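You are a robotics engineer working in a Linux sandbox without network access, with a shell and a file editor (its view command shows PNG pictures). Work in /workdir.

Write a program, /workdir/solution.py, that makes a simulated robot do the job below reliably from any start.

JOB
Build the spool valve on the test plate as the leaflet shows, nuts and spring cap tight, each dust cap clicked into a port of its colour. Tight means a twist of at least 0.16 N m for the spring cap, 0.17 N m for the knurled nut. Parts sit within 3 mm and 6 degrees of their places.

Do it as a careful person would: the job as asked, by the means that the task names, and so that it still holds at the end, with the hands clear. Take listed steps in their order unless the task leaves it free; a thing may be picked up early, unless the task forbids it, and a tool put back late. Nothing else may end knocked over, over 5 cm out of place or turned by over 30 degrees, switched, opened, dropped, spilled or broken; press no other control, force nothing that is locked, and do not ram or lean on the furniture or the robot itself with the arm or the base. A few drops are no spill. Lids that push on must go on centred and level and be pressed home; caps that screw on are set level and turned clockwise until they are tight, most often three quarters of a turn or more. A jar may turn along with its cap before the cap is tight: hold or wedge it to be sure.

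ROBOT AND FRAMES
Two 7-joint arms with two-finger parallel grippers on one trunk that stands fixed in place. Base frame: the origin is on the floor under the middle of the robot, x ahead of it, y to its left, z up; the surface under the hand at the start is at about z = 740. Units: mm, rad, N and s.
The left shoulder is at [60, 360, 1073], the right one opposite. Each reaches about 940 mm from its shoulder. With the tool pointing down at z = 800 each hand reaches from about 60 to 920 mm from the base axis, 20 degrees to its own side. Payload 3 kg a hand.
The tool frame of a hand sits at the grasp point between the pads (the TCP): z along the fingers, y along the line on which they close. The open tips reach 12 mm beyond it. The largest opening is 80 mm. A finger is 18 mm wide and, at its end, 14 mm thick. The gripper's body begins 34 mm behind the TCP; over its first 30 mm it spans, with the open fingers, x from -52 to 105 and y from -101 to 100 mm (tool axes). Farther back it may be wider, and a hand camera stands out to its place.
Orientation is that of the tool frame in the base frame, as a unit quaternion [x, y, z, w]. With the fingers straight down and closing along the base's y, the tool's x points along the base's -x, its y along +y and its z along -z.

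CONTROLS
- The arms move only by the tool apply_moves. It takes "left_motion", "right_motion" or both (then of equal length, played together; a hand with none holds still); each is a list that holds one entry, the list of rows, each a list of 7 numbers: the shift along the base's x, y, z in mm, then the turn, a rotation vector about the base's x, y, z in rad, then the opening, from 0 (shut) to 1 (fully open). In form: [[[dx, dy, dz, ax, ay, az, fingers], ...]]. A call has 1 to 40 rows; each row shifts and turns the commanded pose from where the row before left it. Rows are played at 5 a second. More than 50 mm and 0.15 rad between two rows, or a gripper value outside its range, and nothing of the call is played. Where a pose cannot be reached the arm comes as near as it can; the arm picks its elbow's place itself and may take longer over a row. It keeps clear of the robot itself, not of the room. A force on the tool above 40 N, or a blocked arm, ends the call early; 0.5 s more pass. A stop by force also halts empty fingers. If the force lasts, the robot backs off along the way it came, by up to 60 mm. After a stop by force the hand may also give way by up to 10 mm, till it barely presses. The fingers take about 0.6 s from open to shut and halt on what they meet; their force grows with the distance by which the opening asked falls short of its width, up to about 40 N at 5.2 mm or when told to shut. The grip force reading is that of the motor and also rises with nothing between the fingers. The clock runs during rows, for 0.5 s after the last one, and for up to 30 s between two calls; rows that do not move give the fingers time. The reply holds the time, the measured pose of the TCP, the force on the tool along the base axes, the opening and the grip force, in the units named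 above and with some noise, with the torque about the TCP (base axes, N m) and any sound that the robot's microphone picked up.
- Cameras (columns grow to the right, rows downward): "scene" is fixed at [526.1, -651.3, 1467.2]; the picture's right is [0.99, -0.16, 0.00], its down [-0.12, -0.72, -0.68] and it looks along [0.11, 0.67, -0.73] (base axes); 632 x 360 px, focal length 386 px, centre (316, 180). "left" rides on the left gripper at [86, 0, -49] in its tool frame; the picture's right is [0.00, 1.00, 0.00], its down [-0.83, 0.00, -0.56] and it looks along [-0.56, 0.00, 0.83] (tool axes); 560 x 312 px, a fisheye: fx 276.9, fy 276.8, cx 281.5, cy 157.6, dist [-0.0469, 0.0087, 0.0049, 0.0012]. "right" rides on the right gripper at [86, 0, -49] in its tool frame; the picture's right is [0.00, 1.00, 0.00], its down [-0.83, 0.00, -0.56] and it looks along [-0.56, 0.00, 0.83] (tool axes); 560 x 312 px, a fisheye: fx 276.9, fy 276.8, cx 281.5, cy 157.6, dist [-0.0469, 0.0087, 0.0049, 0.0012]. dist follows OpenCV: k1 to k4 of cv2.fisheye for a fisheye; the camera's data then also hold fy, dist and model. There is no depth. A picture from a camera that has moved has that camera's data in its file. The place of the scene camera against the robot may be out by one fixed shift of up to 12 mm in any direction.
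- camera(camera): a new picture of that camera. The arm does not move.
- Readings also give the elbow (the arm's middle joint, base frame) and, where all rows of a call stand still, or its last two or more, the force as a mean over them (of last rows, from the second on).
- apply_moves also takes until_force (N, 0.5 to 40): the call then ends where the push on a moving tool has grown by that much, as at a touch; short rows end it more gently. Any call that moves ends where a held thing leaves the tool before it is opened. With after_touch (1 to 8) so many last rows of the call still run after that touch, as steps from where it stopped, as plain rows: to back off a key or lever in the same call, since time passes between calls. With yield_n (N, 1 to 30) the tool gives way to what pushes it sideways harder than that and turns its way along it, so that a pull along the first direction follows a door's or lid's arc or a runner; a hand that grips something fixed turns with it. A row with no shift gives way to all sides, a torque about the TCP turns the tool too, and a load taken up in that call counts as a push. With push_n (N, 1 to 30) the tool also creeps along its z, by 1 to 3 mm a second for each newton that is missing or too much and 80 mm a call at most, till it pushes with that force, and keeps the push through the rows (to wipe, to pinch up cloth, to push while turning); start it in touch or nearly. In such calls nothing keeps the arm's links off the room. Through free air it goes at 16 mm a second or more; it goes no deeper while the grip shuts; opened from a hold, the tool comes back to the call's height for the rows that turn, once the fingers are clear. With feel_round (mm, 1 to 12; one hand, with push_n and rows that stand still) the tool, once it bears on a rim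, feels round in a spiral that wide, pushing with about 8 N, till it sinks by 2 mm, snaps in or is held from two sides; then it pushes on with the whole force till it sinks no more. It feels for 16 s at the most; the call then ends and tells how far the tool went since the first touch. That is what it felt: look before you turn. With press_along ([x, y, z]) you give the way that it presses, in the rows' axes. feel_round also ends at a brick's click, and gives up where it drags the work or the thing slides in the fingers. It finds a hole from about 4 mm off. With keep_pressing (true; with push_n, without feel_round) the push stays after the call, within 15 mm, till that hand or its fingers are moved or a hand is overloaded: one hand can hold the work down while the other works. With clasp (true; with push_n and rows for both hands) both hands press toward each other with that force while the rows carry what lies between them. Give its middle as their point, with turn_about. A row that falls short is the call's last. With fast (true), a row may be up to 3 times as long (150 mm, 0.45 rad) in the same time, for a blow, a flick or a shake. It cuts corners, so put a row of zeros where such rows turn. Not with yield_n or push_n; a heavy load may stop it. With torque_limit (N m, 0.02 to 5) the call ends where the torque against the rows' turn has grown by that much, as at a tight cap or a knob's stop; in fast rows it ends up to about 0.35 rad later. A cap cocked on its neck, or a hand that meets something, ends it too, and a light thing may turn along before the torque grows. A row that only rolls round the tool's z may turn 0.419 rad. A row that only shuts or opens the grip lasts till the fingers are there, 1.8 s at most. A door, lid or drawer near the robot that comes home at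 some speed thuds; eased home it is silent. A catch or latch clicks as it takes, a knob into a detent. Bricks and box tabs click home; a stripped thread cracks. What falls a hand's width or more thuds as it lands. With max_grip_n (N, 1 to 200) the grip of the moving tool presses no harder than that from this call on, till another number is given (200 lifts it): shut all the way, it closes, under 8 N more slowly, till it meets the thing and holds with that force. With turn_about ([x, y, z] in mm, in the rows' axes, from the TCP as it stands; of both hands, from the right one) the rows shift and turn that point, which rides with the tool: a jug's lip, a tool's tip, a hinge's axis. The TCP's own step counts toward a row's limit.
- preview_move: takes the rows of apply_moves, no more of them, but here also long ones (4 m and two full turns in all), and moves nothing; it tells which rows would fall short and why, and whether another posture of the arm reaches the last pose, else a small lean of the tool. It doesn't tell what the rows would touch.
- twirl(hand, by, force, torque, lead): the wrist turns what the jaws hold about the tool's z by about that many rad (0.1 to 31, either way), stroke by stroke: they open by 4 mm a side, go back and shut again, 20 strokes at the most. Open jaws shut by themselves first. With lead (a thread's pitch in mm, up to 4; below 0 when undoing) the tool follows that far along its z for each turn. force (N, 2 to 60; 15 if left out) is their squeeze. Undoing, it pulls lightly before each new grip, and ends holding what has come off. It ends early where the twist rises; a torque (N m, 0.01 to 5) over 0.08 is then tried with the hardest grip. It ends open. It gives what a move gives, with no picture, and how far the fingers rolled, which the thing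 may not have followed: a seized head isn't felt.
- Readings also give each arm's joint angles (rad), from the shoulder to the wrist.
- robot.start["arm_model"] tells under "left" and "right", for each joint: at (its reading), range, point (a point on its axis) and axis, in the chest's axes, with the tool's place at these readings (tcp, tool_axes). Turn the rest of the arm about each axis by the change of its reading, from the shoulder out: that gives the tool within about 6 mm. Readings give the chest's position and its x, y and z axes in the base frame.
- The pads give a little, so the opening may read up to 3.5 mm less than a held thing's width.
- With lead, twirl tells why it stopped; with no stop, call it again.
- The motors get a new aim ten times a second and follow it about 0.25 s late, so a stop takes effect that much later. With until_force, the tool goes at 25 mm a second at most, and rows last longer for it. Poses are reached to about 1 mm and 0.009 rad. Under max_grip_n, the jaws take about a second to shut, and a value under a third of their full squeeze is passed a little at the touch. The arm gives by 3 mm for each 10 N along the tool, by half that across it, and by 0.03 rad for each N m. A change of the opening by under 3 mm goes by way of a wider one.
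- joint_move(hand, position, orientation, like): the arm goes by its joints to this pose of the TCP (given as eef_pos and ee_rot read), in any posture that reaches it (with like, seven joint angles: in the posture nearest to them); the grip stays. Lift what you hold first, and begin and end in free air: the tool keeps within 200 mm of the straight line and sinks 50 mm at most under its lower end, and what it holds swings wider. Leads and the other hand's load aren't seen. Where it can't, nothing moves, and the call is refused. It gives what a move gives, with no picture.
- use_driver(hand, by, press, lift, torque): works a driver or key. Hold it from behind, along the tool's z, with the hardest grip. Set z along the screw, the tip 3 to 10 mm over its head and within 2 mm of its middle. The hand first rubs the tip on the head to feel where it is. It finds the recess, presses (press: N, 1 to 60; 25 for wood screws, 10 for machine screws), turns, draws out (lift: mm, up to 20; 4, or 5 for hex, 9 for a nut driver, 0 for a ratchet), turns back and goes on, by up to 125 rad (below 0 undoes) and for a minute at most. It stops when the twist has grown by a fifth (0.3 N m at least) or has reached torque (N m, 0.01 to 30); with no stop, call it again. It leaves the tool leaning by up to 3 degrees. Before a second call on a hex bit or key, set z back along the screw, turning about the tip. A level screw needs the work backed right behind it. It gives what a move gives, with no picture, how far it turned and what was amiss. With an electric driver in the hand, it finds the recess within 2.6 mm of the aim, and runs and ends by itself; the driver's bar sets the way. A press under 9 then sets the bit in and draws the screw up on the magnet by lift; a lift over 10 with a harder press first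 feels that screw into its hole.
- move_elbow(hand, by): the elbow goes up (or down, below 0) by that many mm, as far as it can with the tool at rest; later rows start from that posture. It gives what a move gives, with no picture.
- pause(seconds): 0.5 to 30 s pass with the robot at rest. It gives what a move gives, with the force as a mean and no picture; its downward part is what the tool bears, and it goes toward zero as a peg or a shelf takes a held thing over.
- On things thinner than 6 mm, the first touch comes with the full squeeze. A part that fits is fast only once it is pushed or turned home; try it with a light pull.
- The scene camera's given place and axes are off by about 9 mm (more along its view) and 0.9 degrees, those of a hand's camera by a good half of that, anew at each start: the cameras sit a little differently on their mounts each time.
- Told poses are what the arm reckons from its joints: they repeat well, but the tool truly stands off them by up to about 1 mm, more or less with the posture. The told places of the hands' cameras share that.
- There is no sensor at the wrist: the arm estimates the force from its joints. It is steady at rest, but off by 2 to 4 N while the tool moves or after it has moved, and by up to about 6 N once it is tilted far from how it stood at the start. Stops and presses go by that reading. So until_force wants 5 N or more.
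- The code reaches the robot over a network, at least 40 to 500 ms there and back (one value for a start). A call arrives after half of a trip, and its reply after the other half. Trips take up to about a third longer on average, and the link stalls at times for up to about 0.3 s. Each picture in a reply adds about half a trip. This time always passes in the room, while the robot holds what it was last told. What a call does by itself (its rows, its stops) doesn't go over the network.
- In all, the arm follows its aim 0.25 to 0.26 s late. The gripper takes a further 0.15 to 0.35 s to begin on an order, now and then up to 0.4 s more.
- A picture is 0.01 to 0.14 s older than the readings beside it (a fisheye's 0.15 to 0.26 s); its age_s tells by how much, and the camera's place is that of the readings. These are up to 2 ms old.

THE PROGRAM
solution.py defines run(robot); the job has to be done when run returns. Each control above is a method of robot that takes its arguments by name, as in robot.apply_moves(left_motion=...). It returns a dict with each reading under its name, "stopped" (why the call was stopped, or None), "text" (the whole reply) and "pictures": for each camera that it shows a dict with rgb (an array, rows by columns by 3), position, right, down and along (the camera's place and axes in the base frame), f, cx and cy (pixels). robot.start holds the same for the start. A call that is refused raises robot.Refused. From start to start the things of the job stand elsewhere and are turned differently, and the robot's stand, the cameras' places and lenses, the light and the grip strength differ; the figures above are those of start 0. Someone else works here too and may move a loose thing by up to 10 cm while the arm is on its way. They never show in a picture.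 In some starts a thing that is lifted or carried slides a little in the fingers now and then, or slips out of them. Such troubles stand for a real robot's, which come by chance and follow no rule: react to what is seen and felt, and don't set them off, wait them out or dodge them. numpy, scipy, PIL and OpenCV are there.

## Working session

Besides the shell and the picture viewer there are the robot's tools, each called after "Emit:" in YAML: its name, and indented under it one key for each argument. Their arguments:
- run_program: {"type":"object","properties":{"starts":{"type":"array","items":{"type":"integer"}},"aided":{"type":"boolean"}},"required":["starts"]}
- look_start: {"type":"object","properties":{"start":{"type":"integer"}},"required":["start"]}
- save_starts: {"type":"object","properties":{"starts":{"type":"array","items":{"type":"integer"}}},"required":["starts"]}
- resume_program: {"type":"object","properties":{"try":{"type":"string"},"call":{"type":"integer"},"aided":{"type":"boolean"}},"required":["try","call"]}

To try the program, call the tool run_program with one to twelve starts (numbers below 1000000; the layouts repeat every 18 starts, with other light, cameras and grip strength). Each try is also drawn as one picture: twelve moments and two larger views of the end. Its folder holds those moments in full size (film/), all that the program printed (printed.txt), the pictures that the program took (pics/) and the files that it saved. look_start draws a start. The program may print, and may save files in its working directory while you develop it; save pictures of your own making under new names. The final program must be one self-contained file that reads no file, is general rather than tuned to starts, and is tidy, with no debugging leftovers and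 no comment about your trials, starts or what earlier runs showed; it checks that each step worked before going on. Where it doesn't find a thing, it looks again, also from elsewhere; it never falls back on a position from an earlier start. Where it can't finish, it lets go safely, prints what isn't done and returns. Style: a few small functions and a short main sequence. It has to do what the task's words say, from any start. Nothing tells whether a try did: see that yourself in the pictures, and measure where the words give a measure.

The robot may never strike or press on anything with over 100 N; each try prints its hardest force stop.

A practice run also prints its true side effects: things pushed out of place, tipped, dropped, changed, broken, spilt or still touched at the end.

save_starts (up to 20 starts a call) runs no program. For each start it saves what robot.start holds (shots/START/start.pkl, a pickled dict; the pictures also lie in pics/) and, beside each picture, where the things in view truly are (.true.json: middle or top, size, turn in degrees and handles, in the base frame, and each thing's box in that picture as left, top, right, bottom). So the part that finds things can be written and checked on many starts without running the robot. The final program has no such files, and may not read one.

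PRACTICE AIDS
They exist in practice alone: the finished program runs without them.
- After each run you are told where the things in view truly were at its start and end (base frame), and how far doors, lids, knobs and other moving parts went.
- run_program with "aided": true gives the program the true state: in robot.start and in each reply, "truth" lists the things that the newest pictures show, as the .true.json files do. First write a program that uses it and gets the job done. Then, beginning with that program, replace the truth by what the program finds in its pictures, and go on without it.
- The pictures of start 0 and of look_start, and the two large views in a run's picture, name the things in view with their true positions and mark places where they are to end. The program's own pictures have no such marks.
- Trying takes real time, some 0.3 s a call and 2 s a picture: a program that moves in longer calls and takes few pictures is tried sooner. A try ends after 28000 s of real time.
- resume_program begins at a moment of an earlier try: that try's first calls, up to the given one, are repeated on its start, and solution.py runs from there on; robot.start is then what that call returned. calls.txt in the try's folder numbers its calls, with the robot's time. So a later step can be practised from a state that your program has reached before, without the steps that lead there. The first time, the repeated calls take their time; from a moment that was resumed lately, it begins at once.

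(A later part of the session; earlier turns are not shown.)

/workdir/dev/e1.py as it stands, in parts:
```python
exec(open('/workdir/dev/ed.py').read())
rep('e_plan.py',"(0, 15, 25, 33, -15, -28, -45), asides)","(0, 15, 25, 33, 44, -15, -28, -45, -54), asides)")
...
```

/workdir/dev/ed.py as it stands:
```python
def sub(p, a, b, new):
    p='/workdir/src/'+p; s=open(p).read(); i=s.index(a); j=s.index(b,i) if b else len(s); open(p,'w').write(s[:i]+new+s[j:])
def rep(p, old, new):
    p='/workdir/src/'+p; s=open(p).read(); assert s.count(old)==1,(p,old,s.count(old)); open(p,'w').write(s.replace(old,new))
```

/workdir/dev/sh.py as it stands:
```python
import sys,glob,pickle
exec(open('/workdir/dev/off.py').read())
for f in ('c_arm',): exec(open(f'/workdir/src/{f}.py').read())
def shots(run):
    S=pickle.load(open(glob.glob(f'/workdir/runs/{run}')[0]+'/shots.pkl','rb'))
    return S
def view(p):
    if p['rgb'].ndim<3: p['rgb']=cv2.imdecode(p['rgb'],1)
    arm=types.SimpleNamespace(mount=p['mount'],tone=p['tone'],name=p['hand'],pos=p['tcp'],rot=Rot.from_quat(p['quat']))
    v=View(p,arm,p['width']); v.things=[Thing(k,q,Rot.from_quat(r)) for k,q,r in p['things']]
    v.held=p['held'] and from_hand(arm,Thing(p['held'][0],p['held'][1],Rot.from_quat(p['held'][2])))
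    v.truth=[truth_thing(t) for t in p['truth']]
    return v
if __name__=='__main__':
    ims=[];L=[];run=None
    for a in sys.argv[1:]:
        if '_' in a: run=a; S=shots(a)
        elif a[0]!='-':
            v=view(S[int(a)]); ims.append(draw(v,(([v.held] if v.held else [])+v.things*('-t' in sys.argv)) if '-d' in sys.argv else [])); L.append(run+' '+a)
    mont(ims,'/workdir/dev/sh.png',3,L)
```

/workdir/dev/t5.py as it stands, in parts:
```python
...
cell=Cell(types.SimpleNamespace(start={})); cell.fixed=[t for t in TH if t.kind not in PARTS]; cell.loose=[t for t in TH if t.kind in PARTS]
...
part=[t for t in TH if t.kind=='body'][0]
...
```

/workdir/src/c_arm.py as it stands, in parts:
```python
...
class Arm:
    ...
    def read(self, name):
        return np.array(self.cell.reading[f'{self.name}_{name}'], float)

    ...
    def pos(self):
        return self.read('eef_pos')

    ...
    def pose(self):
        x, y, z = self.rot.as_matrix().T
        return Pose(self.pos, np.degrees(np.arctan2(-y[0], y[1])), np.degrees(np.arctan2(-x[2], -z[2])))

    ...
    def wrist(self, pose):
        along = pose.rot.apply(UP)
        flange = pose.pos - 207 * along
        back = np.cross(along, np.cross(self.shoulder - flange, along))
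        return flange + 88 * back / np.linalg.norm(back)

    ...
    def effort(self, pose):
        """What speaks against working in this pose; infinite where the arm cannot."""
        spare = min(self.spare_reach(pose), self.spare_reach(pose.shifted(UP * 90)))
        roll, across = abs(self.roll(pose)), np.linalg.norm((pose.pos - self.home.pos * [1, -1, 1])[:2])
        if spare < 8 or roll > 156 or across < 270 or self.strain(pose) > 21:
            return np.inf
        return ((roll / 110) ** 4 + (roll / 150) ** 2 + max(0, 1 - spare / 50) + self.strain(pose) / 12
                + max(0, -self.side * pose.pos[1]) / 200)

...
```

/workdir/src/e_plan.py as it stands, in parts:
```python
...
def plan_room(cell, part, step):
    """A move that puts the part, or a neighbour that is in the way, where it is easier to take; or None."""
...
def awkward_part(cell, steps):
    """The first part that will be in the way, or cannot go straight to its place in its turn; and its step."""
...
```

```bash
cd /workdir && cat src/e_plan.py src/f_handle.py
```

```text
# ---------------------------------------------------------------- planning

# Where each part ends on the plate; the heights of its foot as it meets what takes it, and as it comes to rest.
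Step = namedtuple('Step', 'kind place meets lands')
STEPS = [Step('body', (0, 0, 0), 20, 0), Step('nut', (0, -STUD_Y, 10), 20, 17), Step('nut', (0, STUD_Y, 10), 20, 17),
         Step('sleeve', (0, 0, 0), 78, 2), Step('spool', (0, 0, 0), 88, 0), Step('seat', (0, 0, 93.5), 100, 93.5),
         Step('spring', (0, 0, 105), 112, 105), Step('cap', (0, 0, 68.5), 131, 74)]
STEPS += [Step(colour, (PORT_X, y, -9), 0, -8) for colour, y in PORTS]
COLOURED, THREADED = ('red', 'yellow', 'green'), ('nut', 'cap')
STROKE = 23

Move = namedtuple('Move', 'cost arm part grasp goal release', defaults=(None, None))


def placed(step, plate):
    return Thing(step.kind, plate.world(step.place), plate.rot)


def upright_grasps(part):
    """Ways to hold an upright part by its top, each as a cost and the poses that give that hold."""
    yaws = [np.arange(0, 360, 7.5)] if part.solids[0].round else part.yaw + np.array([[0], [90], [180], [270]])
    asides = (0, 3, -3) if part.width < 21 else (0,)
    for group, pitch, aside in itertools.product(yaws, (0, 15, 25, 33, 44, -15, -28, -45, -54), asides):
        height = KINDS[part.kind].grip - 12 + 12 * np.cos(np.radians(pitch)) + 9 * abs(np.sin(np.radians(pitch)))
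        yield (abs(pitch) / 30 + abs(aside) / 4 + 2 * bool(pitch and part.kind not in COLOURED),
               [Pose(part.pos + turned(yaw).apply([aside, 0, height]), yaw, pitch) for yaw in group])


def fallen_grasps(part, askew):
    """Ways to hold a part that is not upright: across its width, or else askew."""
    main, (x, y, z) = part.solids[0], part.axes[:, 2]
    across = np.degrees(np.arctan2(y, x)) if main.round else part.yaw
    yaws = across + np.arange(0, 360, 15 if askew else 180 if main.round else 90)[:, None]
    yaws = [np.arange(0, 360, 15)] if z < -0.995 and main.round else yaws
    line = part.world(main.mid + np.outer(np.arange(0.5 - main.half[2], main.half[2]), UP))
    near_ends = [UP * z for z in (14, part.height - 28, part.height - 14) if part.height > 60]
    anchors = part.world([main.mid] + near_ends)
    pitches = (0, 25, -25) if askew else (0, 25, -25, 37, -53)
    for group, pitch, anchor, side, depth in itertools.product(yaws, pitches, anchors, (0, 6.5, -6.5), (0, 4, 8, 11)):
        poses = [Pose(anchor - turned(yaw, 180 - pitch).apply([side, 0, depth]), yaw, pitch) for yaw in group]
        on_pads = (np.abs(poses[0].rot.inv().apply(line - poses[0].pos) - [0, 0, 2]) < [8.5, 99, 9.5]).all(1).sum()
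        if on_pads >= 4 and (askew or squarely(in_hand(poses[0], part))):
            yield abs(pitch) / 30 + 8 / on_pads + np.linalg.norm(poses[0].pos - anchors[0]) / 15, poses


def release_pose(held, goal, yaw):
    """The pose at this yaw in which the held thing is where the goal is."""
    (x, _, z), (goal_x, _, goal_z) = held.axes[:, 2], turned(-yaw).apply(goal.axes[:, 2])
    pose = Pose(goal.pos, yaw, wrap(180 + np.degrees(np.arctan2(x, z) - np.arctan2(goal_x, goal_z))))
    return pose.shifted(-pose.rot.apply(held.pos))


def best_pose(arm, poses, opening, things, inside=()):
    """The pose that is easiest for the arm and has most room, as (cost, pose). The things inside may be close."""
    best = np.inf, None
    for effort, pose in sorted(((arm.effort(pose), pose) for pose in poses), key=lambda pair: pair[0]):
        if effort >= best[0]:
            break
        gaps = arm.gaps(pose, opening, [*inside, *things])
        if gaps.min() > 1.2:
            cost = effort + np.sum(np.maximum(0, 8 / gaps[1 + len(inside):] - 0.3))
            best = (cost, pose) if cost < best[0] else best
    return best


def holds(cell, part, things, askew=False):
    """The moves, so far without a goal, by which an arm can take the part; after failures, other ones get a turn."""
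    moves = []
    for extra, poses in upright_grasps(part) if part.upright else fallen_grasps(part, askew):
        opening = opening_for(in_hand(poses[0], part))
        for arm in cell.arms:
            cost, grasp = best_pose(arm, poses, opening, without(things, part), [part])
            if grasp:
                moves.append(Move(cost + extra + RNG.uniform(0, cell.failures), arm, part, grasp))
    return sorted(moves, key=lambda move: move.cost)


def complete(moves, goal, things, yaws=np.arange(0, 360, 15)):
    """The best of these moves to bring the part to the goal, or None."""
    best = None
    for move in moves:
        if best and move.cost >= best.cost:
            break
        held = in_hand(move.grasp, move.part)
        x, y, z = np.cross(UP, goal.axes[:, 2]) if goal.solids[0].round else goal.axes @ held.axes[1]
        turns = np.degrees(np.arctan2(-x, y)) + np.array([0, 180]) if turns_matter(goal) else yaws
        if not squarely(held) or abs(z) > 0.1 or not any(release_pose(held, goal, t).possible for t in turns[:2]):
            continue
        slack = UP * (4 if goal.upright else 7)
        poses = [pose.shifted(slack) for yaw in turns if (pose := release_pose(held, goal, yaw)).possible]
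        cost, pose = best_pose(move.arm, poses, opening_for(held), without(things, move.part))
        if pose and not (best and best.cost <= move.cost + cost):
            best = move._replace(cost=move.cost + cost, goal=goal, release=pose.shifted(-slack))
    return best


def plan_step(cell, step, parts, things):
    """The best move that brings one of these parts straight to the step's place, or None."""
    moves = [move for part in parts if part.kind == step.kind and part.upright for move in holds(cell, part, things)
             if move.grasp.pitch == 0 or step.kind not in THREADED]
    moves.sort(key=lambda move: move.cost)
    if step.kind == 'nut':
        return complete(moves, placed(step, cell.plate), things, nut_pose(step, cell.plate).yaw + np.array([0, 10, 20]))
    return complete(moves, placed(step, cell.plate), things)


def nut_pose(step, plate):
    """The middle of the hand's strokes on a nut: the hand stands out from the body."""
    return Pose(plate.world(step.place) + UP * KINDS['nut'].grip, plate.yaw + np.sign(step.place[1]) * 90, 0)


def in_the_way(cell, step, part):
    """Whether a loose part lies on the plate, or where the hand swings during this step."""
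    middle = nut_pose(step, cell.plate)
    swing = [middle._replace(yaw=middle.yaw + turn) for turn in range(-STROKE, STROKE + 1, 7) if step.kind == 'nut']
    return (ground(part.skin(), [cell.plate]).max() > TABLE + 20
            or any(cell.arms[0].gaps(pose, 36, [part])[1] < 7 for pose in swing))


def free_spots(plate, things, room):
    """Places on the table with room all round, those before the plate first."""
    grid = itertools.product(range(-330, 30, 30), range(-420, 421, 30))
    spots = plate.world([[x, y, -25] for x, y in grid if np.hypot(x, y) > 195])
    spots = spots[(spots[:, 0] > 390) & (np.abs(spots[:, 1]) < 400)]
    gaps = np.min([thing.distance(spots + UP * 10) for thing in things], axis=0)
    costs = np.linalg.norm(spots - plate.world([-200, 0, 0]), axis=1) + 5 * np.maximum(0, room + 60 - gaps)
    return [spots[k] for k in np.argsort(costs) if gaps[k] > room]


def plan_aside(cell, moves, step):
    """A move to a free place: upright and ready for the step, or else handy to be stood up, or else as it is."""
    part = moves[0].part
    things = without(cell.things, part)
    later = things + [placed(s, cell.plate) for s in STEPS[:STEPS.index(step)]]
    spots = free_spots(cell.plate, things, 35 + part.extent * (1 if part.kind == 'body' else 0.3))
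    standing = [complete(moves, Thing(part.kind, spot, cell.plate.rot), things) for spot in spots[:25]]
    for _, move in sorted((move.cost + rank / 8, move) for rank, move in enumerate(standing) if move):
        if plan_step(cell, step, [move.goal], later):
            return move
    for spot, yaw in itertools.product([] if part.upright else spots[:12], (135, -135, 180)):
        rot = turned(yaw, 90)
        goal = Thing(part.kind, spot + UP * part.width / 2 - rot.apply(UP * part.height / 2), rot)
        move = complete(moves, goal, things)
        if move and complete(holds(cell, goal, things), Thing(part.kind, spot, turned(yaw)), things):
            return move
    for move, spot in itertools.product([] if part.upright else moves, spots[:12]):
        shift = spot - [*part.middle[:2], part.skin()[:, 2].min()]
        if best_pose(move.arm, [move.grasp.shifted(shift + UP * 4)], 80, things)[1]:
            return move._replace(goal=Thing(part.kind, part.pos + shift, part.rot), release=move.grasp.shifted(shift))
    return None


def plan_room(cell, part, step):
    """A move that puts the part, or a neighbour that is in the way, where it is easier to take; or None."""
    things = cell.things
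    neighbours = sorted(without(cell.loose, part), key=lambda other: other.distance(part.middle))
    for other in [part] + neighbours[:4]:
        things = without(things, other)
        if holds(cell, part, things) or holds(cell, part, things, askew=True):
            moves = holds(cell, other, cell.things) or holds(cell, other, cell.things, askew=True)
            return plan_aside(cell, moves, step if other is part else last_step(other.kind)) if moves else None
    return None


def plan_shove(cell, part):
    """A move that pushes a lying part along its length, with shut fingers, till it can be taken; or None."""
    others = without(cell.things, part)
    for length, way in itertools.product((40, 80, 120, 160), part.axes[:, 2] * [[1, 1, 0], [-1, -1, 0]]):
        path = [Thing(part.kind, part.pos + way * far, part.rot) for far in range(0, length + 1, 20)]
        free = all(thing.distance(each.skin()).min() > -2.5 for thing in others for each in path)
        if np.linalg.norm(way) < 0.8 or not free or not holds(cell, path[-1], others):
            continue
        behind, heading = part.middle - way * (part.height / 2 + 19) + 7 * UP, np.degrees(np.arctan2(way[1], way[0]))
        for pitch, arm, turn in itertools.product((0, 25, -25, -45), cell.arms, (90, -90)):
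            poses = [Pose(behind + way * far, heading + turn, pitch) for far in np.linspace(0, length + 5, 12)]
            if all(best_pose(arm, [pose], 0, others)[1] for pose in poses):
                return Move(0, arm, part, poses[0], path[-1], poses[-1])
    return None


def last_step(kind):
    return [step for step in STEPS if step.kind == kind][-1]


def awkward_part(cell, steps):
    """The first part that will be in the way, or cannot go straight to its place in its turn; and its step."""
    parts, built = list(cell.loose), []
    for step in steps:
        move = plan_step(cell, step, parts, cell.fixed + built + parts)
        for part in parts:
            if not (move and part is move.part) and in_the_way(cell, step, part):
                return part, step if part.kind == step.kind else last_step(part.kind)
        if move:
            parts.remove(move.part)
        elif any(part.kind == step.kind for part in parts):
            return next(part for part in parts if part.kind == step.kind), step
        built.append(placed(step, cell.plate))
    return None


# ---------------------------------------------------------------- taking and setting down

def follow(grasp, before, after):
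    """The grasp, moved along with the part."""
    turn = wrap(after.yaw - before.yaw)
    return Pose(after.middle + turned(turn).apply(grasp.pos - before.middle), grasp.yaw + turn, grasp.pitch)


def pick(cell, move):
    """Look at the part from close by and take hold of it."""
    arm, part, others = move.arm, move.part, without(cell.things, move.part)
    cell.use(arm)
    arm.grip(opening_for(in_hand(move.grasp, part)))
    arm.travel(move.grasp.shifted(UP * 80))
    views = [arm.look()]
    expected = Thing(part.kind, part.pos + UP * (arm.plate.pos[2] - 25 - TABLE), part.rot)
    seen = sighting(expected, views, others, [2, 2, 0])
    if not seen:
        views = views_of(cell, part.middle, arm)
        seen = sighting(expected, views, others, [2, 2, 0])
        arm.travel(move.grasp.shifted(UP * 80))
    if not seen:
        cell.loose.remove(part)
        raise Trouble(f'the {part.kind} is not where it was')
    cell.compare('above', seen)  #dev
    over = follow(move.grasp, part, seen).shifted(UP * 40)
    arm.move(over)
    arm.settle(over)
    if arm.descend(40, 7, step=4):
        cell.loose.remove(part)
        arm.rise(80)
        raise Trouble(f'the fingers met something at the {part.kind}')
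    views.append(arm.look())
    seen, _ = fit(seen, views, motions([0.7, 0.7, 0.5], [0, 0, 2 * turns_matter(seen)]), others)
    cell.compare('close', seen)  #dev
    arm.settle(follow(move.grasp, part, seen))
    arm.grip(0)
    cell.loose.remove(part)
    arm.held = in_hand(arm, seen)
    trace('shut', arm.held.pos, arm.read('grip_width'), arm.read('finger_force'))  #dev
    if not arm.holding():
        raise Trouble(f'the fingers did not shut on the {part.kind}')


def check_hold(arm, view):
    """See that the part is still in the fingers, and how far it has slid down or aside in them."""
    part, axes = from_hand(arm, arm.held), arm.rot.as_matrix()
    if not arm.holding():
        raise Trouble(f'the {part.kind} has slipped')
    shifts = np.array([axes[:, 1] * y / 2 - UP * drop / 2 for y in range(-3, 4) for drop in range(25)])
    slide = shifts[np.argmax(edge_score(part, [view], arm.cell.things, 1)(shifts) + 0.015 * shifts[:, 2])] * UP
    part = Thing(part.kind, part.pos + slide * (slide[2] < -1.2), part.rot)
    part, edges = fit(part, [view], motions([0, 0.5, 0], [0, 0, 0.3 * (part.kind == 'body')], axes), arm.cell.things)
    arm.held = in_hand(arm, part)
    arm.cell.compare('hold', part, 'slide', slide[2], 'held', arm.held.pos, 'edges', edges, 'colour', showing(part, [view], []))  #dev


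def hover(arm, goal, yaw, height):
    """Bring the held part exactly over the goal."""
    for _ in range(4):
        now = from_hand(arm, arm.held)
        miss = goal.pos + UP * height - now.pos
        turn = 0 if goal.solids[0].round else wrap(2 * (goal.yaw - now.yaw)) / 2
        if np.linalg.norm(miss * [1, 1, 0.3]) < 0.4 and abs(turn) < 0.2:
            break
        pose = release_pose(arm.held, goal, arm.pose.yaw + turn if turn else yaw)
        arm.move(pose.shifted(UP * height), step=20)


def let_go(arm):
    arm.grip(opening_for(arm.held))
    arm.cell.call('pause', seconds=0.5)
    arm.held = None


def put_aside(cell, move):
    """Carry the held part to a free place on the table and set it down."""
    arm, goal = move.arm, move.goal
    arm.carry(move.release.shifted(UP * 9))
    arm.settle(move.release.shifted(UP * 9))
    if not arm.holding():
        raise Trouble(f'the {goal.kind} has slipped')
    arm.descend(min(12, arm.gaps(arm.pose, 0, [])[0] - 2), 6, step=1.2)
    let_go(arm)
    cell.loose.append(goal)
    arm.rise(60)
    if not move.part.upright:
        examine(cell, goal)


def shove(cell, move):
    """Push the part along, and see where it has got to."""
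    arm = move.arm
    cell.use(arm)
    arm.grip(0)
    arm.travel(move.grasp.shifted(UP * 40))
    arm.settle(move.grasp.shifted(UP * 40))
    if not arm.descend(40, 7, step=4):
        arm.play(arm.rows([move.release], step=5), until_force=12)
    cell.loose[cell.loose.index(move.part)] = move.goal
    arm.rise(60)
    examine(cell, move.goal)


def aim_at(cell, arm, step, view):
    """Where the step's place is as this picture shows it."""
    on_plate = step.kind == 'body' or any(step.place[:2])
    mark = arm.plate if on_plate else placed(STEPS[0], arm.plate)
    others = [t for t in cell.things if t.kind != mark.kind] + [from_hand(arm, arm.held)]
    seen, edges = fit(mark, [view], motions([0.8, 0.8, 0], [0, 0, 0.3 * on_plate]), others)
    trace('mark', mark.kind, seen.pos - mark.pos, seen.yaw - mark.yaw, edges)  #dev
    return placed(step, seen)


def lower_into(arm, step, goal):
    """Lower the held part till it rests in its place; where it bears too early, feel for the way in."""
    def too_high():
        return from_hand(arm, arm.held).pos[2] - goal.pos[2] - (step.lands - step.place[2])

    play, enclosed = min(3, (step.meets - step.lands) / 2), False
    for force in (8, 8, 15, 15):
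        arm.descend(too_high() + 4, force)
        trace('foot', too_high())  #dev
        if not arm.holding():
            raise Trouble(f'the {step.kind} has slipped')
        if too_high() < play + 4 * enclosed:
            return
        enclosed = bool(arm.play([[0] * 7] * 3, push_n=8, feel_round=3, press_along=[0, 0, -1]))
    raise Trouble(f'the {step.kind} does not go in')


def insert(cell, move, step):
    """Carry the held part to its place on the plate and put it in; gives that place."""
    arm, clear = move.arm, step.meets - step.place[2] + 6
    past_body = cell.plate.rot.apply([0, 0.55 * step.place[1], 0]) * (step.kind == 'nut')
    cell.clicked = False
    arm.carry(move.release.shifted(UP * (clear + 8) + past_body))
    view = arm.look()
    check_hold(arm, view)
    goal = aim_at(cell, arm, step, view)
    hover(arm, goal, move.release.yaw, clear)
    lower_into(arm, step, goal)
    return goal


# ---------------------------------------------------------------- making fast

NUT_TURNS, NUT_GRIP = 7.2, 30


def bears_twist(arm, angle, twist):
    """Whether the part between the open fingers stands up to that twist, within a turn of the hand by that angle."""
    opening = arm.opening
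    arm.play([[0] * 5 + [-0.03, opening / 80]] * 3)
    arm.grip(0, NUT_GRIP)
    stopped = arm.play([[0] * 5 + [-0.03, 0]] * int(angle / 0.03 - 3), torque_limit=twist)
    arm.grip(opening, NUT_GRIP)
    return 'torque' in (stopped or '')


def screw_nut(arm, step, goal):
    """Run the nut down its stud in short strokes, as the body leaves no room for more. Once it is home, the
    strokes tighten it till the pads slip."""
    middle = nut_pose(step, arm.plate)._replace(pos=goal.pos + UP * KINDS['nut'].grip)
    first, last = np.clip([STROKE, -STROKE], -172 - arm.roll(middle), 172 - arm.roll(middle))
    angle, loose = np.radians(first - last), opening_for(arm.held) / 80
    stroke = [[0] * 7] + [[0] * 5 + [-angle / 2, 0]] * 2 + [[0] * 6 + [loose]] + [[0] * 5 + [angle / 2, loose]] * 2
    arm.play([[0] * 5 + [np.radians(wrap(middle.yaw + last - arm.pose.yaw)) / 6, 0]] * 6)
    let_go(arm)
    if QUICK: return  #dev
    arm.grip(arm.opening, NUT_GRIP)
    for turns in np.arange(1, 30) * 6 * (first - last) / 360:
        arm.settle(middle._replace(yaw=middle.yaw + first))
        arm.play(stroke * 6)
        if turns > NUT_TURNS and bears_twist(arm, angle, 0.18):
            return
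    raise Trouble('the nut does not get tight')


def screw_cap(arm):
    for _ in range(6):
        text = arm.cell.call('twirl', hand=arm.name, by=12, force=15, lead=1.5, torque=0.3)['text']
        arm.opening, arm.held = float(arm.read('grip_width')), None
        if 'torque asked' in text:
            return
    raise Trouble('the spring cap does not get tight')


def press_home(arm):
    """Push the dust cap down till it has clicked."""
    for force in (20, 30):
        arm.descend(6, force, step=1)
        if arm.cell.clicked:
            return let_go(arm)
    raise Trouble(f'the {arm.held.kind} dust cap does not click in')


def make_fast(arm, step, goal):
    if step.kind == 'nut':
        screw_nut(arm, step, goal)
    elif step.kind == 'cap':
        screw_cap(arm)
    elif step.kind in COLOURED:
        press_home(arm)
    else:
        let_go(arm)
    arm.rise(70)


def in_place(cell, step, views, height):
    """The step's part, if the pictures show it at its place with its foot no higher than that; else None."""
    plate = views[0].arm.plate
    seen = sighting(Thing(step.kind, plate.world([*step.place[:2], height]), plate.rot), views, cell.things, [1, 1, 2])
    if QUICK and step.kind == 'nut': height = 17  #dev
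    if seen:
        x, y, z = plate.local(seen.pos) - step.place
        if np.hypot(x, y) < 3 and -5 < z < height - step.place[2] + 3.5:
            return seen
    return None


def confirm(cell, arm, step):
    """See the part at its place, from where the hand is or else from all round."""
    part, height = placed(step, cell.plate), step.place[2]
    if not in_place(cell, step, [arm.look()], height) and not in_place(cell, step, views_of(cell, part.middle), height):
        raise Trouble(f'the {step.kind} does not sit in its place')
```

```bash
cd /workdir && cat src/g_job.py; cat dev/x4.py; cat dev/t5.py; cat dev/build.py
```

```text
# ---------------------------------------------------------------- the job

def empty_hands(cell, step):
    """Set down on the table what a hand still holds; what is fast stays where it is."""
    for arm in cell.arms:
        if arm.held and not arm.lift():
            let_go(arm)
        elif arm.held:
            move = plan_aside(cell, [Move(0, arm, from_hand(arm, arm.held), arm.pose)], step)
            if not move:
                raise Trouble(f'there is no room for the {arm.held.kind}')
            put_aside(cell, move)


def make_room(cell, steps):
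    """Move the parts that could not go straight to their places when their turn comes."""
    for _ in range(10):
        awkward = awkward_part(cell, steps)
        if not awkward:
            return
        if move := plan_room(cell, *awkward):
            trace('ASIDE', describe(move))  #dev
            pick(cell, move)
            put_aside(cell, move)
        elif move := plan_shove(cell, awkward[0]):
            trace('ASIDE', describe(move), 'SHOVE')  #dev
            shove(cell, move)
        else:
            cell.loose.remove(awkward[0])
            raise Trouble(f'there is no way to take the {awkward[0].kind}')
        take_stock(cell)


def assemble(cell, step):
    """Put one part in, make it fast and see that it sits in its place."""
    move = step.kind not in cell.missing and plan_step(cell, step, cell.loose, cell.things)
    if not move:
        raise Trouble(f'the {step.kind} is not to be had')
    trace('STEP', describe(move))  #dev
    pick(cell, move)
    make_fast(move.arm, step, insert(cell, move, step))
    confirm(cell, move.arm, step)


def finish_in_place(cell, step):
    """After a mishap the part may already be in its place: if so, make it fast there. Gives whether it was."""
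    goal = placed(step, cell.plate)
    there = [part for part in cell.loose if part.kind == step.kind and goal.distance(part.middle) < 6]
    cell.loose = [part for part in cell.loose if part not in there]
    part = step.kind in cell.missing and in_place(cell, step, views_of(cell, goal.middle), step.lands)
    if not part:
        cell.loose += there
        return False
    trace('INPLACE', part.kind, part.pos)  #dev
    if step.kind in THREADED + COLOURED:
        move = plan_step(cell, step, [part], cell.things)
        if not move:
            raise Trouble(f'there is no way to take the {step.kind}')
        cell.loose.append(part)
        pick(cell, move._replace(grasp=move.release.shifted(part.pos - goal.pos)))
        make_fast(move.arm, step, placed(step, move.arm.plate))
        confirm(cell, move.arm, step)
    return True


def persist(cell, steps):
    """Do the first of these steps; after a mishap, take stock and try again."""
    for failures in range(10):
        cell.failures = failures
        try:
            if failures or steps == STEPS:
                empty_hands(cell, steps[0])
                take_stock(cell)
                if finish_in_place(cell, steps[0]):
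                    return
                make_room(cell, steps)
            return assemble(cell, steps[0])
        except Trouble as trouble:
            print(f'Mishap: {trouble}.')
            trace('TROUBLE', trouble)  #dev
            for arm in cell.arms: arm.look()  #dev
    raise Trouble(f'the {steps[0].kind} could not be put in')


def run(robot):
    cell, steps = Cell(robot), list(STEPS)
    try:
        survey(cell)
        while steps:
            persist(cell, steps)
            cell.fixed.append(placed(steps.pop(0), cell.plate))
            cell.compare('placed', cell.fixed[-1])  #dev
        print('The valve is built.')
    except Trouble as trouble:
        print(f'Stopped, as {trouble}. Not done: {", ".join(step.kind for step in steps)}.')
        with contextlib.suppress(Trouble):
            empty_hands(cell, steps[0])
    with contextlib.suppress(Trouble):
        cell.use(None)
_cap, _nut = screw_cap, screw_nut
def true_yaw(arm, name):
    t = arm.cell.robot.camera(camera=arm.name).get('truth') or []; STATE['n'] += 1
    t = [x for x in t if x['name'] == name]
    return min(t, key=lambda x: np.linalg.norm(x['centre'] - arm.pos))['yaw'] if t else None
def ladder(arm, name, forces, opening):
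    out = [true_yaw(arm, name)]; base = arm.pose
    if name == 'knurled nut': base = base._replace(yaw=arm.plate.yaw + np.sign(arm.pos[1] - arm.plate.pos[1]) * 90 + 20)
    elif abs(arm.roll(base)) > 100: base = base._replace(yaw=base.yaw - arm.roll(base))
    for F in forces:
        for k in range(2):
            arm.grip(opening); arm.settle(base); arm.grip(0, F); f = float(arm.read('finger_force')); arm.play([[0] * 5 + [-0.1, 0]] * 5)
        arm.grip(opening); out.append((f, true_yaw(arm, name)))
    trace('LADDER', name, out)
def screw_cap(arm): _cap(arm); ladder(arm, 'spring cap', (8, 11, 14, 18), 56)
def screw_nut(arm, step, goal): _nut(arm, step, goal); ladder(arm, 'knurled nut', (30,), 33)
import sys; sys.argv=['x']
exec(open('/workdir/dev/sh.py').read().split("if __name__")[0])
for f in ('d_cell','e_plan'): exec(open(f'/workdir/src/{f}.py').read())
S=shots('024_start105'); TH=view(S[43]).things
cell=Cell(types.SimpleNamespace(start={})); cell.fixed=[t for t in TH if t.kind not in PARTS]; cell.loose=[t for t in TH if t.kind in PARTS]
for t in TH: print(t.kind,t.pos,round(t.yaw))
part=[t for t in TH if t.kind=='body'][0]
for extra,poses in upright_grasps(part):
    p=poses[0]
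    for arm in cell.arms:
        e=arm.effort(p); others=without(cell.things,part)
        g=arm.gaps(p,53,[part]+others); k=g.argmin()
        if arm.spare_reach(p)>-25: print(arm.name,round(wrap(p.yaw)),p.pitch,'spare',round(arm.spare_reach(p)),round(arm.spare_reach(p.shifted(UP*90))),'roll',round(arm.roll(p)),'strain',round(arm.strain(p)),'eff',round(e,1),'gap',g.min().round(),(['table','self']+[t.kind for t in others])[k])
import sys,glob
src=''.join(open(f).read() for f in sorted(glob.glob('/workdir/src/*.py')))
if 'final' in sys.argv: src=''.join(l for l in src.splitlines(True) if not l.rstrip().endswith('#dev'))
else: src+='\n'+''.join(open(f).read() for f in sys.argv[1:] if f!='quick')+open('/workdir/dev/devhead.py').read()+('QUICK=True\n' if 'quick' in sys.argv else '')
open('/workdir/solution.py','w').write(src); compile(src,'solution.py','exec'); print(src.count('\n'),'lines')
```

```bash
cd /workdir && OMP_NUM_THREADS=1 python3 dev/t5.py; cat dev/devhead.py; ls
```

```text
plate [750.3  -80.33 764.59] 0
walls [750.3  -80.33 764.59] 0
leaflet [960.36 -28.85 741.  ] -5
holder [ 713.79 -379.    740.  ] 179
sleeve [559.38 143.26 740.  ] 51
red [ 684.55 -263.39  740.  ] 8
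green [639.91 -40.86 740.  ] -44
yellow [ 576.07 -283.06  740.  ] 159
yellow [ 844.83 -157.23  740.  ] -177
cap [ 541.14 -109.78  740.  ] -70
spool [689.92 134.83 740.  ] -16
nut [ 662.13 -216.89  740.  ] -85
nut [ 598.11 -338.75  740.  ] 0
seat [821.69 174.55 740.  ] 62
spring [643.09  70.52 740.  ] -40
body [892.35  73.13 740.  ] -139
left -49 25 spare -20 -12 roll 15 strain 0 eff inf gap 4.0 self
left -49 33 spare -7 4 roll 15 strain 0 eff inf gap 4.0 self
left -49 44 spare 6 21 roll 15 strain 0 eff inf gap -14.0 spool
left 131 -28 spare -15 -5 roll -165 strain 0 eff inf gap 4.0 self
left 131 -45 spare 7 22 roll -165 strain 0 eff inf gap -16.0 spool
left 131 -54 spare 12 30 roll -165 strain 0 eff inf gap -39.0 spool
import pickle, time
np.set_printoptions(precision=2, suppress=True, linewidth=200)
LOG = open('log.txt', 'w', buffering=1)
NAMES={'valve body':'body','bronze sleeve':'sleeve','passed spool':'spool','spring seat':'seat','coil spring':'spring','spring cap':'cap','knurled nut':'nut','red dust cap':'red','yellow dust cap':'yellow','green dust cap':'green','plug holder':'holder','leaflet':'leaflet'}
JOINTS = open('joints.txt', 'w', buffering=1)
T0 = time.time(); QUICK = False
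STATE = dict(t=0, n=0, truth=[], shots=[])
def fmt(a): return f'{float(a):.2f}' if isinstance(a, (float, np.floating)) else str(a)
def trace(*a): print(f"{STATE['t']:.0f}s/{time.time()-T0:.0f}/{time.process_time():.0f} #{STATE['n']}", *map(fmt, a), file=LOG)
def _logcall(cell, control, arguments):
    r = cell.reading; STATE['t'] = r['t']; STATE['n'] += 1
    print(STATE['n'], control, *[f"{a.name[0]} {a.pos.round()} y{a.pose.yaw:.0f} p{a.pose.pitch:.0f} el {a.read('elbow').round()} q {a.read('joint angles')}" for a in cell.arms], file=JOINTS)
    extra = [l for l in r['text'].split('\n') if l and not l.startswith(('t:', 'left_', 'right_', 'chest', 'stops so far', 'left joints', 'right joints'))]
    opts = {k: v for k, v in arguments.items() if 'motion' not in k and k not in ('seconds', 'max_grip_n')}
    if extra or (opts and opts != {'until_force': 7}):
        h = arguments.get('hand') or ('left' if 'left_motion' in arguments else 'right')
        trace('  >', control if control != 'apply_moves' else '', opts, h[0], np.array(r[h + '_eef_pos']), 'F', r[h + '_ft_force'], 'T', r[h + '_torque'][2], 'w', r[h + '_grip_width'], [e.split('; the commanded')[0].replace('the force on the tool changed by as much as was asked','FORCE')[:260] for e in extra])
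def _record(cell, arm, r):
    STATE['n'] += 1; p = dict(r['pictures'][arm.name]); truth = r.get('truth') or []
    p.update(hand=arm.name, tcp=arm.pos, quat=arm.read('ee_rot'), width=float(arm.read('grip_width')), mount=arm.mount.copy(), tone=arm.tone, truth=truth, t=STATE['t'],
             things=[(t.kind, t.pos, t.rot.as_quat()) for t in cell.things], held=arm.held and (arm.held.kind, arm.held.pos, arm.held.rot.as_quat()), plate=arm.plate and (arm.plate.pos, arm.plate.yaw))
    p['rgb'] = cv2.imencode('.png', p['rgb'])[1]; STATE['shots'].append(p)
    for t in truth: STATE['truth'] = [q for q in STATE['truth'] if q['name'] != t['name'] or (NAMES[t['name']] in ('nut', 'yellow') and np.linalg.norm(np.subtract(q['centre'], t['centre'])) > 3)] + [t]
def _compare(cell, tag, thing, *more):
    T = [t for t in STATE['truth'] if NAMES[t['name']] == thing.kind]; note = ''
    if T and thing.kind != 'leaflet':
        t = min(T[::-1], key=lambda t: np.linalg.norm(t['centre'] - thing.middle)); note = f"err {thing.middle - t['centre']} tilt {t['tilt']} yaw {t['yaw']}"
    trace(f"[{len(STATE['shots']) - 1}]", tag, thing.kind, thing.pos, f'yaw {thing.yaw:.1f} tilt {np.degrees(np.arccos(np.clip(thing.axes[2, 2], -1, 1))):.1f}', note, *more)
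Cell.logcall, Cell.record, Cell.compare = _logcall, _record, _compare
def describe(m): return f"{m.part.kind} {m.part.pos} up {m.part.upright} {m.arm.name} y{wrap(m.grasp.yaw):.0f} p{m.grasp.pitch:.0f} > y{wrap(m.release.yaw):.0f} p{m.release.pitch:.0f} at {m.goal.pos} cost {m.cost:.1f}"
_run = run
def run(robot):
    try: _run(robot)
    except Exception:
        import traceback; traceback.print_exc(file=LOG); print('CRASH')
    finally: import resource; trace('end', resource.getrusage(0).ru_maxrss // 1024, 'MB'); pickle.dump(STATE['shots'], open('shots.pkl', 'wb'))
def detail(*a): pass
dev
pics
runs
shots
solution.py
src
start0
```

```bash
cd /workdir && cat >> dev/t5.py <<'EOF'
for lim in (712,717):
    Arm.spare_reach=lambda self,pose: lim-np.linalg.norm(self.wrist(pose)-self.shoulder)
    loose=list(cell.loose)
    for k in range(5):
        aw=awkward_part(cell,STEPS)
        if not aw: print(lim,'fine'); break
        m=plan_room(cell,*aw); print(lim,aw[0].kind,m and (m.part.kind,m.arm.name,m.grasp,m.goal.pos,m.release))
        if not m: break
        cell.loose.remove(m.part); cell.loose.append(m.goal)
    cell.loose=loose
EOF
OMP_NUM_THREADS=1 python3 dev/t5.py | tail -8; cat dev/fk.py | head -40
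```

```text
left -49 33 spare -7 4 roll 15 strain 0 eff inf gap 4.0 self
left -49 44 spare 6 21 roll 15 strain 0 eff inf gap -14.0 spool
left 131 -28 spare -15 -5 roll -165 strain 0 eff inf gap 4.0 self
left 131 -45 spare 7 22 roll -165 strain 0 eff inf gap -16.0 spool
left 131 -54 spare 12 30 roll -165 strain 0 eff inf gap -39.0 spool
712 body None
717 body ('spool', 'left', Pose(pos=array([689.92, 134.83, 841.  ]), yaw=np.float64(292.5), pitch=0), array([480.11,   9.12, 739.59]), Pose(pos=array([480.11,   9.12, 840.59]), yaw=np.int64(270), pitch=np.float64(0.0)))
717 fine
import pickle,numpy as np
from scipy.spatial.transform import Rotation as Rot
M=pickle.load(open('/workdir/shots/0/start.pkl','rb'))['arm_model']
def fk(h,q):
    m=M[h]; P=np.array(m['point']+[m['tcp']],float); A=np.array(m['axis'],float)
    for i in range(7):
        R=Rot.from_rotvec(A[i]*(q[i]-m['at'][i])); P[i+1:]=R.apply(P[i+1:]-P[i])+P[i]; A[i+1:]=R.apply(A[i+1:]) if i<6 else A[i+1:]
    return P+[0,0,1073],A
if __name__=='__main__':
    np.set_printoptions(precision=2,suppress=True)
    P,A=fk('right',[-0.67,1.41,1.05,2.23,-2.13,0.45,0.54]); print(P,A)
    c=np.array([356,-233,808]); d=c-P[4]; print(np.linalg.norm(d), d@A[4], d@A[5], d@np.cross(A[4],A[5]))
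```

```bash
cd /workdir && cp -r src dev/src_024b && python3 - <<'EOF'
exec(open('/workdir/dev/ed.py').read())
rep('c_arm.py','if spare < 8 or roll > 156','if spare < 3 or roll > 156')
rep('c_arm.py','+ max(0, -self.side * pose.pos[1]) / 200)','+ max(0, -self.side * pose.pos[1]) / 200 + 3 * (spare < 8))')
EOF
python3 dev/build.py dev/x4.py
```

```text
1549 lines
```

Emit:
run_program:
  starts: [105,112,113,114,115,116,117,122]
  aided: true

```text
start 105: the program ran to its end; ended at 1913 s after 991 calls; force stops 0; side effects: none; picture: runs/030_start105/film.png
truly, at the start (base frame, mm): valve body middle [854.0, -3.0, 779.0], turned -54.0 degrees; bronze sleeve middle [560.0, 143.0, 784.0], turned 58.0 degrees; passed spool middle [691.0, 135.0, 790.0], turned -105.0 degrees; spring seat middle [824.0, 175.0, 750.0], turned 129.0 degrees; coil spring middle [642.0, 71.0, 753.0], turned 10.0 degrees; spring cap middle [855.0, -279.0, 775.0], turned 8.0 degrees; knurled nut middle [598.0, -337.0, 748.0], turned 177.0 degrees; knurled nut middle [662.0, -215.0, 748.0], turned -136.0 degrees; red dust cap middle [685.0, -262.0, 751.0], turned 26.0 degrees; yellow dust cap middle [845.0, -156.0, 751.0], turned 121.0 degrees; yellow dust cap middle [576.0, -282.0, 751.0], turned 44.0 degrees; green dust cap middle [640.0, -40.0, 751.0], turned 39.0 degrees; plug holder middle [715.0, -378.0, 750.0], turned -91.0 degrees
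truly, at the end (base frame, mm): valve body middle [752.0, -80.0, 804.0], turned -90.0 degrees; spring cap middle [752.0, -80.0, 868.0], turned 45.0 degrees; knurled nut middle [751.0, -138.0, 783.0], turned 41.0 degrees; knurled nut middle [751.0, -22.0, 783.0], turned -147.0 degrees; red dust cap middle [681.0, -5.0, 767.0], turned 148.0 degrees; yellow dust cap middle [681.0, -105.0, 767.0], turned 98.0 degrees; yellow dust cap middle [681.0, -55.0, 767.0], turned 111.0 degrees; green dust cap middle [681.0, -155.0, 767.0], turned 98.0 degrees; plug holder middle [715.0, -378.0, 750.0], turned -91.0 degrees
Mishap: the fingers did not shut on the nut.
Mishap: the spool does not go in.
Mishap: the left arm did not get to [750. -80. 896.]: stopped in row 8 (left hand): the held thing left the tool; the commanded pose is now the measured one.
Mishap: the right arm did not get to [680.  -5. 803.]: stopped in row 36 (right hand): the held thing left the tool; the commanded pose is now the measured one.
The valve is built.

start 112: the program ran to its end; ended at 1611 s after 767 calls; force stops 0; side effects: none; picture: runs/030_start112/film.png
truly, at the start (base frame, mm): valve body middle [822.0, -30.0, 779.0], turned -83.0 degrees; bronze sleeve middle [654.0, 164.0, 784.0], turned -5.0 degrees; passed spool middle [725.0, 168.0, 790.0], turned -115.0 degrees; spring seat middle [812.0, 257.0, 750.0], turned 38.0 degrees; coil spring middle [567.0, 21.0, 753.0], turned -30.0 degrees; spring cap middle [805.0, -390.0, 775.0], turned -128.0 degrees; knurled nut middle [514.0, -335.0, 748.0], turned -87.0 degrees; knurled nut middle [577.0, -91.0, 748.0], turned -33.0 degrees; red dust cap middle [760.0, -123.0, 751.0], turned 176.0 degrees;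 yellow dust cap middle [587.0, 80.0, 751.0], turned 110.0 degrees; yellow dust cap middle [674.0, -274.0, 751.0], turned -179.0 degrees; green dust cap middle [823.0, -284.0, 751.0], turned -149.0 degrees; plug holder middle [611.0, -305.0, 750.0], turned -90.0 degrees
truly, at the end (base frame, mm): valve body middle [701.0, -30.0, 804.0], turned -90.0 degrees; spring cap middle [701.0, -30.0, 868.0], turned -98.0 degrees; knurled nut middle [701.0, 28.0, 783.0], turned -56.0 degrees; knurled nut middle [701.0, -88.0, 783.0], turned -133.0 degrees; red dust cap middle [631.0, 45.0, 767.0], turned 114.0 degrees; yellow dust cap middle [631.0, -55.0, 767.0], turned 20.0 degrees; yellow dust cap middle [631.0, -5.0, 767.0], turned -68.0 degrees; green dust cap middle [631.0, -105.0, 767.0], turned -127.0 degrees; plug holder middle [611.0, -305.0, 750.0], turned -90.0 degrees
Mishap: the right arm did not get to [632.  45. 804.]: stopped in row 7 (right hand): the held thing left the tool; the commanded pose is now the measured one.
The valve is built.

start 113: the program ran to its end; ended at 2026 s after 957 calls; force stops 0; side effects: none; picture: runs/030_start113/film.png
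truly, at the start (base frame, mm): valve body middle [475.0, 217.0, 779.0], turned 143.0 degrees; bronze sleeve middle [765.0, 59.0, 784.0], turned -172.0 degrees; passed spool middle [653.0, 240.0, 790.0], turned -79.0 degrees; spring seat middle [772.0, 120.0, 750.0], turned 30.0 degrees; coil spring middle [848.0, 58.0, 753.0], turned 158.0 degrees; spring cap middle [811.0, -9.0, 775.0], turned 148.0 degrees; knurled nut middle [860.0, -151.0, 748.0], turned 170.0 degrees; knurled nut middle [502.0, -314.0, 748.0], turned 119.0 degrees; red dust cap middle [799.0, -290.0, 751.0], turned 113.0 degrees; yellow dust cap middle [740.0, -193.0, 751.0], turned -106.0 degrees; yellow dust cap middle [530.0, -402.0, 751.0], turned -33.0 degrees; green dust cap middle [658.0, -446.0, 751.0], turned 148.0 degrees; plug holder middle [611.0, -305.0, 750.0], turned -90.0 degrees
truly, at the end (base frame, mm): valve body middle [701.0, -29.0, 804.0], turned 90.0 degrees; spring cap middle [701.0, -29.0, 868.0], turned 39.0 degrees; knurled nut middle [701.0, -88.0, 783.0], turned 77.0 degrees; knurled nut middle [701.0, 28.0, 783.0], turned 153.0 degrees; red dust cap middle [631.0, 45.0, 767.0], turned -121.0 degrees; yellow dust cap middle [631.0, -55.0, 767.0], turned -106.0 degrees; yellow dust cap middle [631.0, -5.0, 767.0], turned 48.0 degrees; green dust cap middle [631.0, -105.0, 767.0], turned 149.0 degrees; plug holder middle [611.0, -305.0, 750.0], turned -90.0 degrees
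Mishap: the right arm did not get to [ 701. -119.  817.]: stopped in row 15 (right hand): the held thing left the tool; the commanded pose is now the measured one.
Mishap: the right arm did not get to [631.  46. 804.]: stopped in row 8 (right hand): the held thing left the tool; the commanded pose is now the measured one.
The valve is built.

start 114: the program ran to its end; ended at 1720 s after 860 calls; force stops 0; side effects: none; picture: runs/030_start114/film.png
truly, at the start (base frame, mm): valve body middle [737.0, 297.0, 779.0], turned 81.0 degrees; bronze sleeve middle [652.0, 115.0, 784.0], turned 71.0 degrees; passed spool middle [651.0, 337.0, 790.0], turned -93.0 degrees; spring seat middle [584.0, 172.0, 750.0], turned 85.0 degrees; coil spring middle [495.0, -23.0, 753.0], turned 27.0 degrees; spring cap middle [772.0, -150.0, 775.0], turned -10.0 degrees; knurled nut middle [836.0, -207.0, 748.0], turned -35.0 degrees; knurled nut middle [498.0, -324.0, 748.0], turned 85.0 degrees; red dust cap middle [825.0, -133.0, 751.0], turned -8.0 degrees; yellow dust cap middle [834.0, -13.0, 751.0], turned 73.0 degrees; yellow dust cap middle [744.0, -243.0, 751.0], turned -10.0 degrees; green dust cap middle [613.0, -146.0, 751.0], turned -44.0 degrees; plug holder middle [611.0, -305.0, 750.0], turned -90.0 degrees
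truly, at the end (base frame, mm): valve body middle [701.0, -29.0, 804.0], turned 90.0 degrees; spring cap middle [701.0, -29.0, 868.0], turned 5.0 degrees; knurled nut middle [701.0, -88.0, 783.0], turned 71.0 degrees; knurled nut middle [701.0, 28.0, 783.0], turned 112.0 degrees; red dust cap middle [631.0, 45.0, 767.0], turned -42.0 degrees; yellow dust cap middle [631.0, -5.0, 767.0], turned -160.0 degrees; yellow dust cap middle [631.0, -55.0, 767.0], turned -3.0 degrees; green dust cap middle [631.0, -105.0, 767.0], turned -51.0 degrees; plug holder middle [611.0, -305.0, 750.0], turned -90.0 degrees
Mishap: the fingers did not shut on the nut.
Mishap: the red has slipped.
The valve is built.

start 115: the program ran to its end; ended at 1467 s after 747 calls; force stops 1, the hardest at 59 N; side effects: none; picture: runs/030_start115/film.png
truly, at the start (base frame, mm): valve body middle [715.0, 339.0, 779.0], turned 20.0 degrees; bronze sleeve middle [660.0, 98.0, 784.0], turned -116.0 degrees; passed spool middle [627.0, 176.0, 790.0], turned -122.0 degrees; spring seat middle [532.0, -150.0, 750.0], turned 93.0 degrees; coil spring middle [478.0, -40.0, 753.0], turned 63.0 degrees; spring cap middle [707.0, -271.0, 775.0], turned -105.0 degrees; knurled nut middle [805.0, -55.0, 748.0], turned -27.0 degrees; knurled nut middle [774.0, -334.0, 748.0], turned -34.0 degrees; red dust cap middle [785.0, -392.0, 751.0], turned 115.0 degrees; yellow dust cap middle [704.0, -477.0, 751.0], turned 82.0 degrees; yellow dust cap middle [752.0, -125.0, 751.0], turned -169.0 degrees; green dust cap middle [797.0, -269.0, 751.0], turned -31.0 degrees; plug holder middle [611.0, -355.0, 750.0], turned -90.0 degrees; leaflet middle [991.0, -39.0, 873.0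], turned -101.0 degrees
truly, at the end (base frame, mm): valve body middle [701.0, -80.0, 804.0], turned -91.0 degrees; spring cap middle [701.0, -80.0, 868.0], turned -83.0 degrees; knurled nut middle [701.0, -138.0, 783.0], turned -101.0 degrees; knurled nut middle [701.0, -22.0, 783.0], turned -52.0 degrees; red dust cap middle [631.0, -5.0, 767.0], turned 160.0 degrees; yellow dust cap middle [631.0, -105.0, 767.0], turned 80.0 degrees; yellow dust cap middle [631.0, -55.0, 767.0], turned -43.0 degrees; green dust cap middle [631.0, -155.0, 767.0], turned -8.0 degrees; plug holder middle [611.0, -355.0, 750.0], turned -90.0 degrees
Mishap: the right arm did not get to [630. -55. 806.]: stopped in row 24 (right hand): the force on the tool passed its limit at 59 N (the readings are from after the stop); the commanded pose is now the measured one.
The valve is built.

start 116: the program ran to its end; ended at 1676 s after 833 calls; force stops 2, the hardest at 40 N; side effects: none; picture: runs/030_start116/film.png
truly, at the start (base frame, mm): valve body middle [815.0, 353.0, 779.0], turned 142.0 degrees; bronze sleeve middle [552.0, 366.0, 784.0], turned -111.0 degrees; passed spool middle [629.0, 409.0, 790.0], turned -127.0 degrees; spring seat middle [548.0, 112.0, 750.0], turned -107.0 degrees; coil spring middle [578.0, 256.0, 753.0], turned -170.0 degrees; spring cap middle [806.0, 139.0, 775.0], turned -130.0 degrees; knurled nut middle [500.0, -164.0, 748.0], turned 103.0 degrees; knurled nut middle [759.0, -154.0, 748.0], turned -51.0 degrees; red dust cap middle [640.0, -225.0, 751.0], turned 171.0 degrees; yellow dust cap middle [837.0, -28.0, 751.0], turned -18.0 degrees; yellow dust cap middle [545.0, -186.0, 751.0], turned -71.0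 degrees; green dust cap middle [700.0, -70.0, 751.0], turned 71.0 degrees; plug holder middle [611.0, -105.0, 750.0], turned -90.0 degrees
truly, at the end (base frame, mm): valve body middle [702.0, 170.0, 804.0], turned 90.0 degrees; spring cap middle [702.0, 170.0, 868.0], turned -130.0 degrees; knurled nut middle [701.0, 112.0, 783.0], turned 57.0 degrees; knurled nut middle [701.0, 228.0, 783.0], turned 126.0 degrees; red dust cap middle [631.0, 245.0, 767.0], turned -167.0 degrees; yellow dust cap middle [631.0, 145.0, 767.0], turned 4.0 degrees; yellow dust cap middle [631.0, 195.0, 767.0], turned -121.0 degrees; green dust cap middle [631.0, 95.0, 767.0], turned 79.0 degrees
Mishap: the right arm did not get to [630. 195. 793.]: stopped in row 2 (right hand): the force on the tool passed its limit at 40 N (the readings are from after the stop); the commanded pose is now the measured one.
The valve is built.

start 117: the program ran to its end; ended at 1712 s after 852 calls; force stops 0; side effects: none; picture: runs/030_start117/film.png
truly, at the start (base frame, mm): valve body middle [577.0, 411.0, 779.0], turned 8.0 degrees; bronze sleeve middle [693.0, 350.0, 784.0], turned 54.0 degrees; passed spool middle [492.0, 282.0, 790.0], turned -123.0 degrees; spring seat middle [708.0, -144.0, 750.0], turned -117.0 degrees; coil spring middle [581.0, 228.0, 753.0], turned 93.0 degrees; spring cap middle [356.0, -233.0, 775.0], turned -7.0 degrees; knurled nut middle [742.0, 0.0, 748.0], turned -37.0 degrees; knurled nut middle [495.0, -331.0, 748.0], turned 91.0 degrees; red dust cap middle [465.0, -237.0, 751.0], turned -74.0 degrees; yellow dust cap middle [537.0, 135.0, 751.0], turned 167.0 degrees; yellow dust cap middle [637.0, -362.0, 751.0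], turned 37.0 degrees; green dust cap middle [732.0, 60.0, 751.0], turned -123.0 degrees; plug holder middle [561.0, -255.0, 750.0], turned -90.0 degrees
truly, at the end (base frame, mm): valve body middle [650.0, 20.0, 804.0], turned -90.0 degrees; spring cap middle [650.0, 20.0, 868.0], turned 0.0 degrees; knurled nut middle [651.0, -38.0, 783.0], turned -89.0 degrees; knurled nut middle [651.0, 78.0, 783.0], turned 151.0 degrees; red dust cap middle [581.0, 95.0, 767.0], turned -44.0 degrees; yellow dust cap middle [581.0, -5.0, 767.0], turned 85.0 degrees; yellow dust cap middle [581.0, 45.0, 767.0], turned 127.0 degrees; green dust cap middle [581.0, -55.0, 767.0], turned -10.0 degrees; plug holder middle [561.0, -255.0, 750.0], turned -90.0 degrees
Mishap: the left arm did not get to [651.  20. 969.]: stopped in row 8 (left hand): the held thing left the tool; the commanded pose is now the measured one.
Mishap: the fingers did not shut on the spring.
The valve is built.

start 122: the program ran to its end; ended at 1355 s after 677 calls; force stops 0; side effects: none; picture: runs/030_start122/film.png
truly, at the start (base frame, mm): valve body middle [734.0, 106.0, 779.0], turned -177.0 degrees; bronze sleeve middle [747.0, 33.0, 784.0], turned 158.0 degrees; passed spool middle [561.0, 153.0, 790.0], turned -109.0 degrees; spring seat middle [630.0, 179.0, 750.0], turned 6.0 degrees; coil spring middle [414.0, 26.0, 753.0], turned 137.0 degrees; spring cap middle [694.0, -247.0, 775.0], turned 18.0 degrees; knurled nut middle [484.0, -381.0, 748.0], turned -48.0 degrees; knurled nut middle [528.0, -169.0, 748.0], turned -52.0 degrees; red dust cap middle [672.0, -332.0, 751.0], turned -7.0 degrees; yellow dust cap middle [760.0, -135.0, 751.0],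 turned 89.0 degrees; yellow dust cap middle [569.0, -409.0, 751.0], turned 35.0 degrees; green dust cap middle [545.0, -223.0, 751.0], turned 69.0 degrees; plug holder middle [580.0, -327.0, 750.0], turned -73.0 degrees
truly, at the end (base frame, mm): valve body middle [651.0, -79.0, 804.0], turned 90.0 degrees; bronze sleeve middle [651.0, -79.0, 809.0], turned 130.0 degrees; spring seat middle [651.0, -79.0, 868.0], turned -10.0 degrees; coil spring middle [651.0, -78.0, 883.0], turned 121.0 degrees; spring cap middle [651.0, -79.0, 868.0], turned 40.0 degrees; knurled nut middle [651.0, -138.0, 783.0], turned 175.0 degrees; knurled nut middle [651.0, -22.0, 783.0], turned 20.0 degrees; red dust cap middle [581.0, -5.0, 767.0], turned 36.0 degrees; yellow dust cap middle [581.0, -55.0, 767.0], turned -31.0 degrees; yellow dust cap middle [581.0, -105.0, 767.0], turned 170.0 degrees; green dust cap middle [581.0, -155.0, 767.0], turned 54.0 degrees; plug holder middle [580.0, -328.0, 750.0], turned -73.0 degrees
The valve is built.
```

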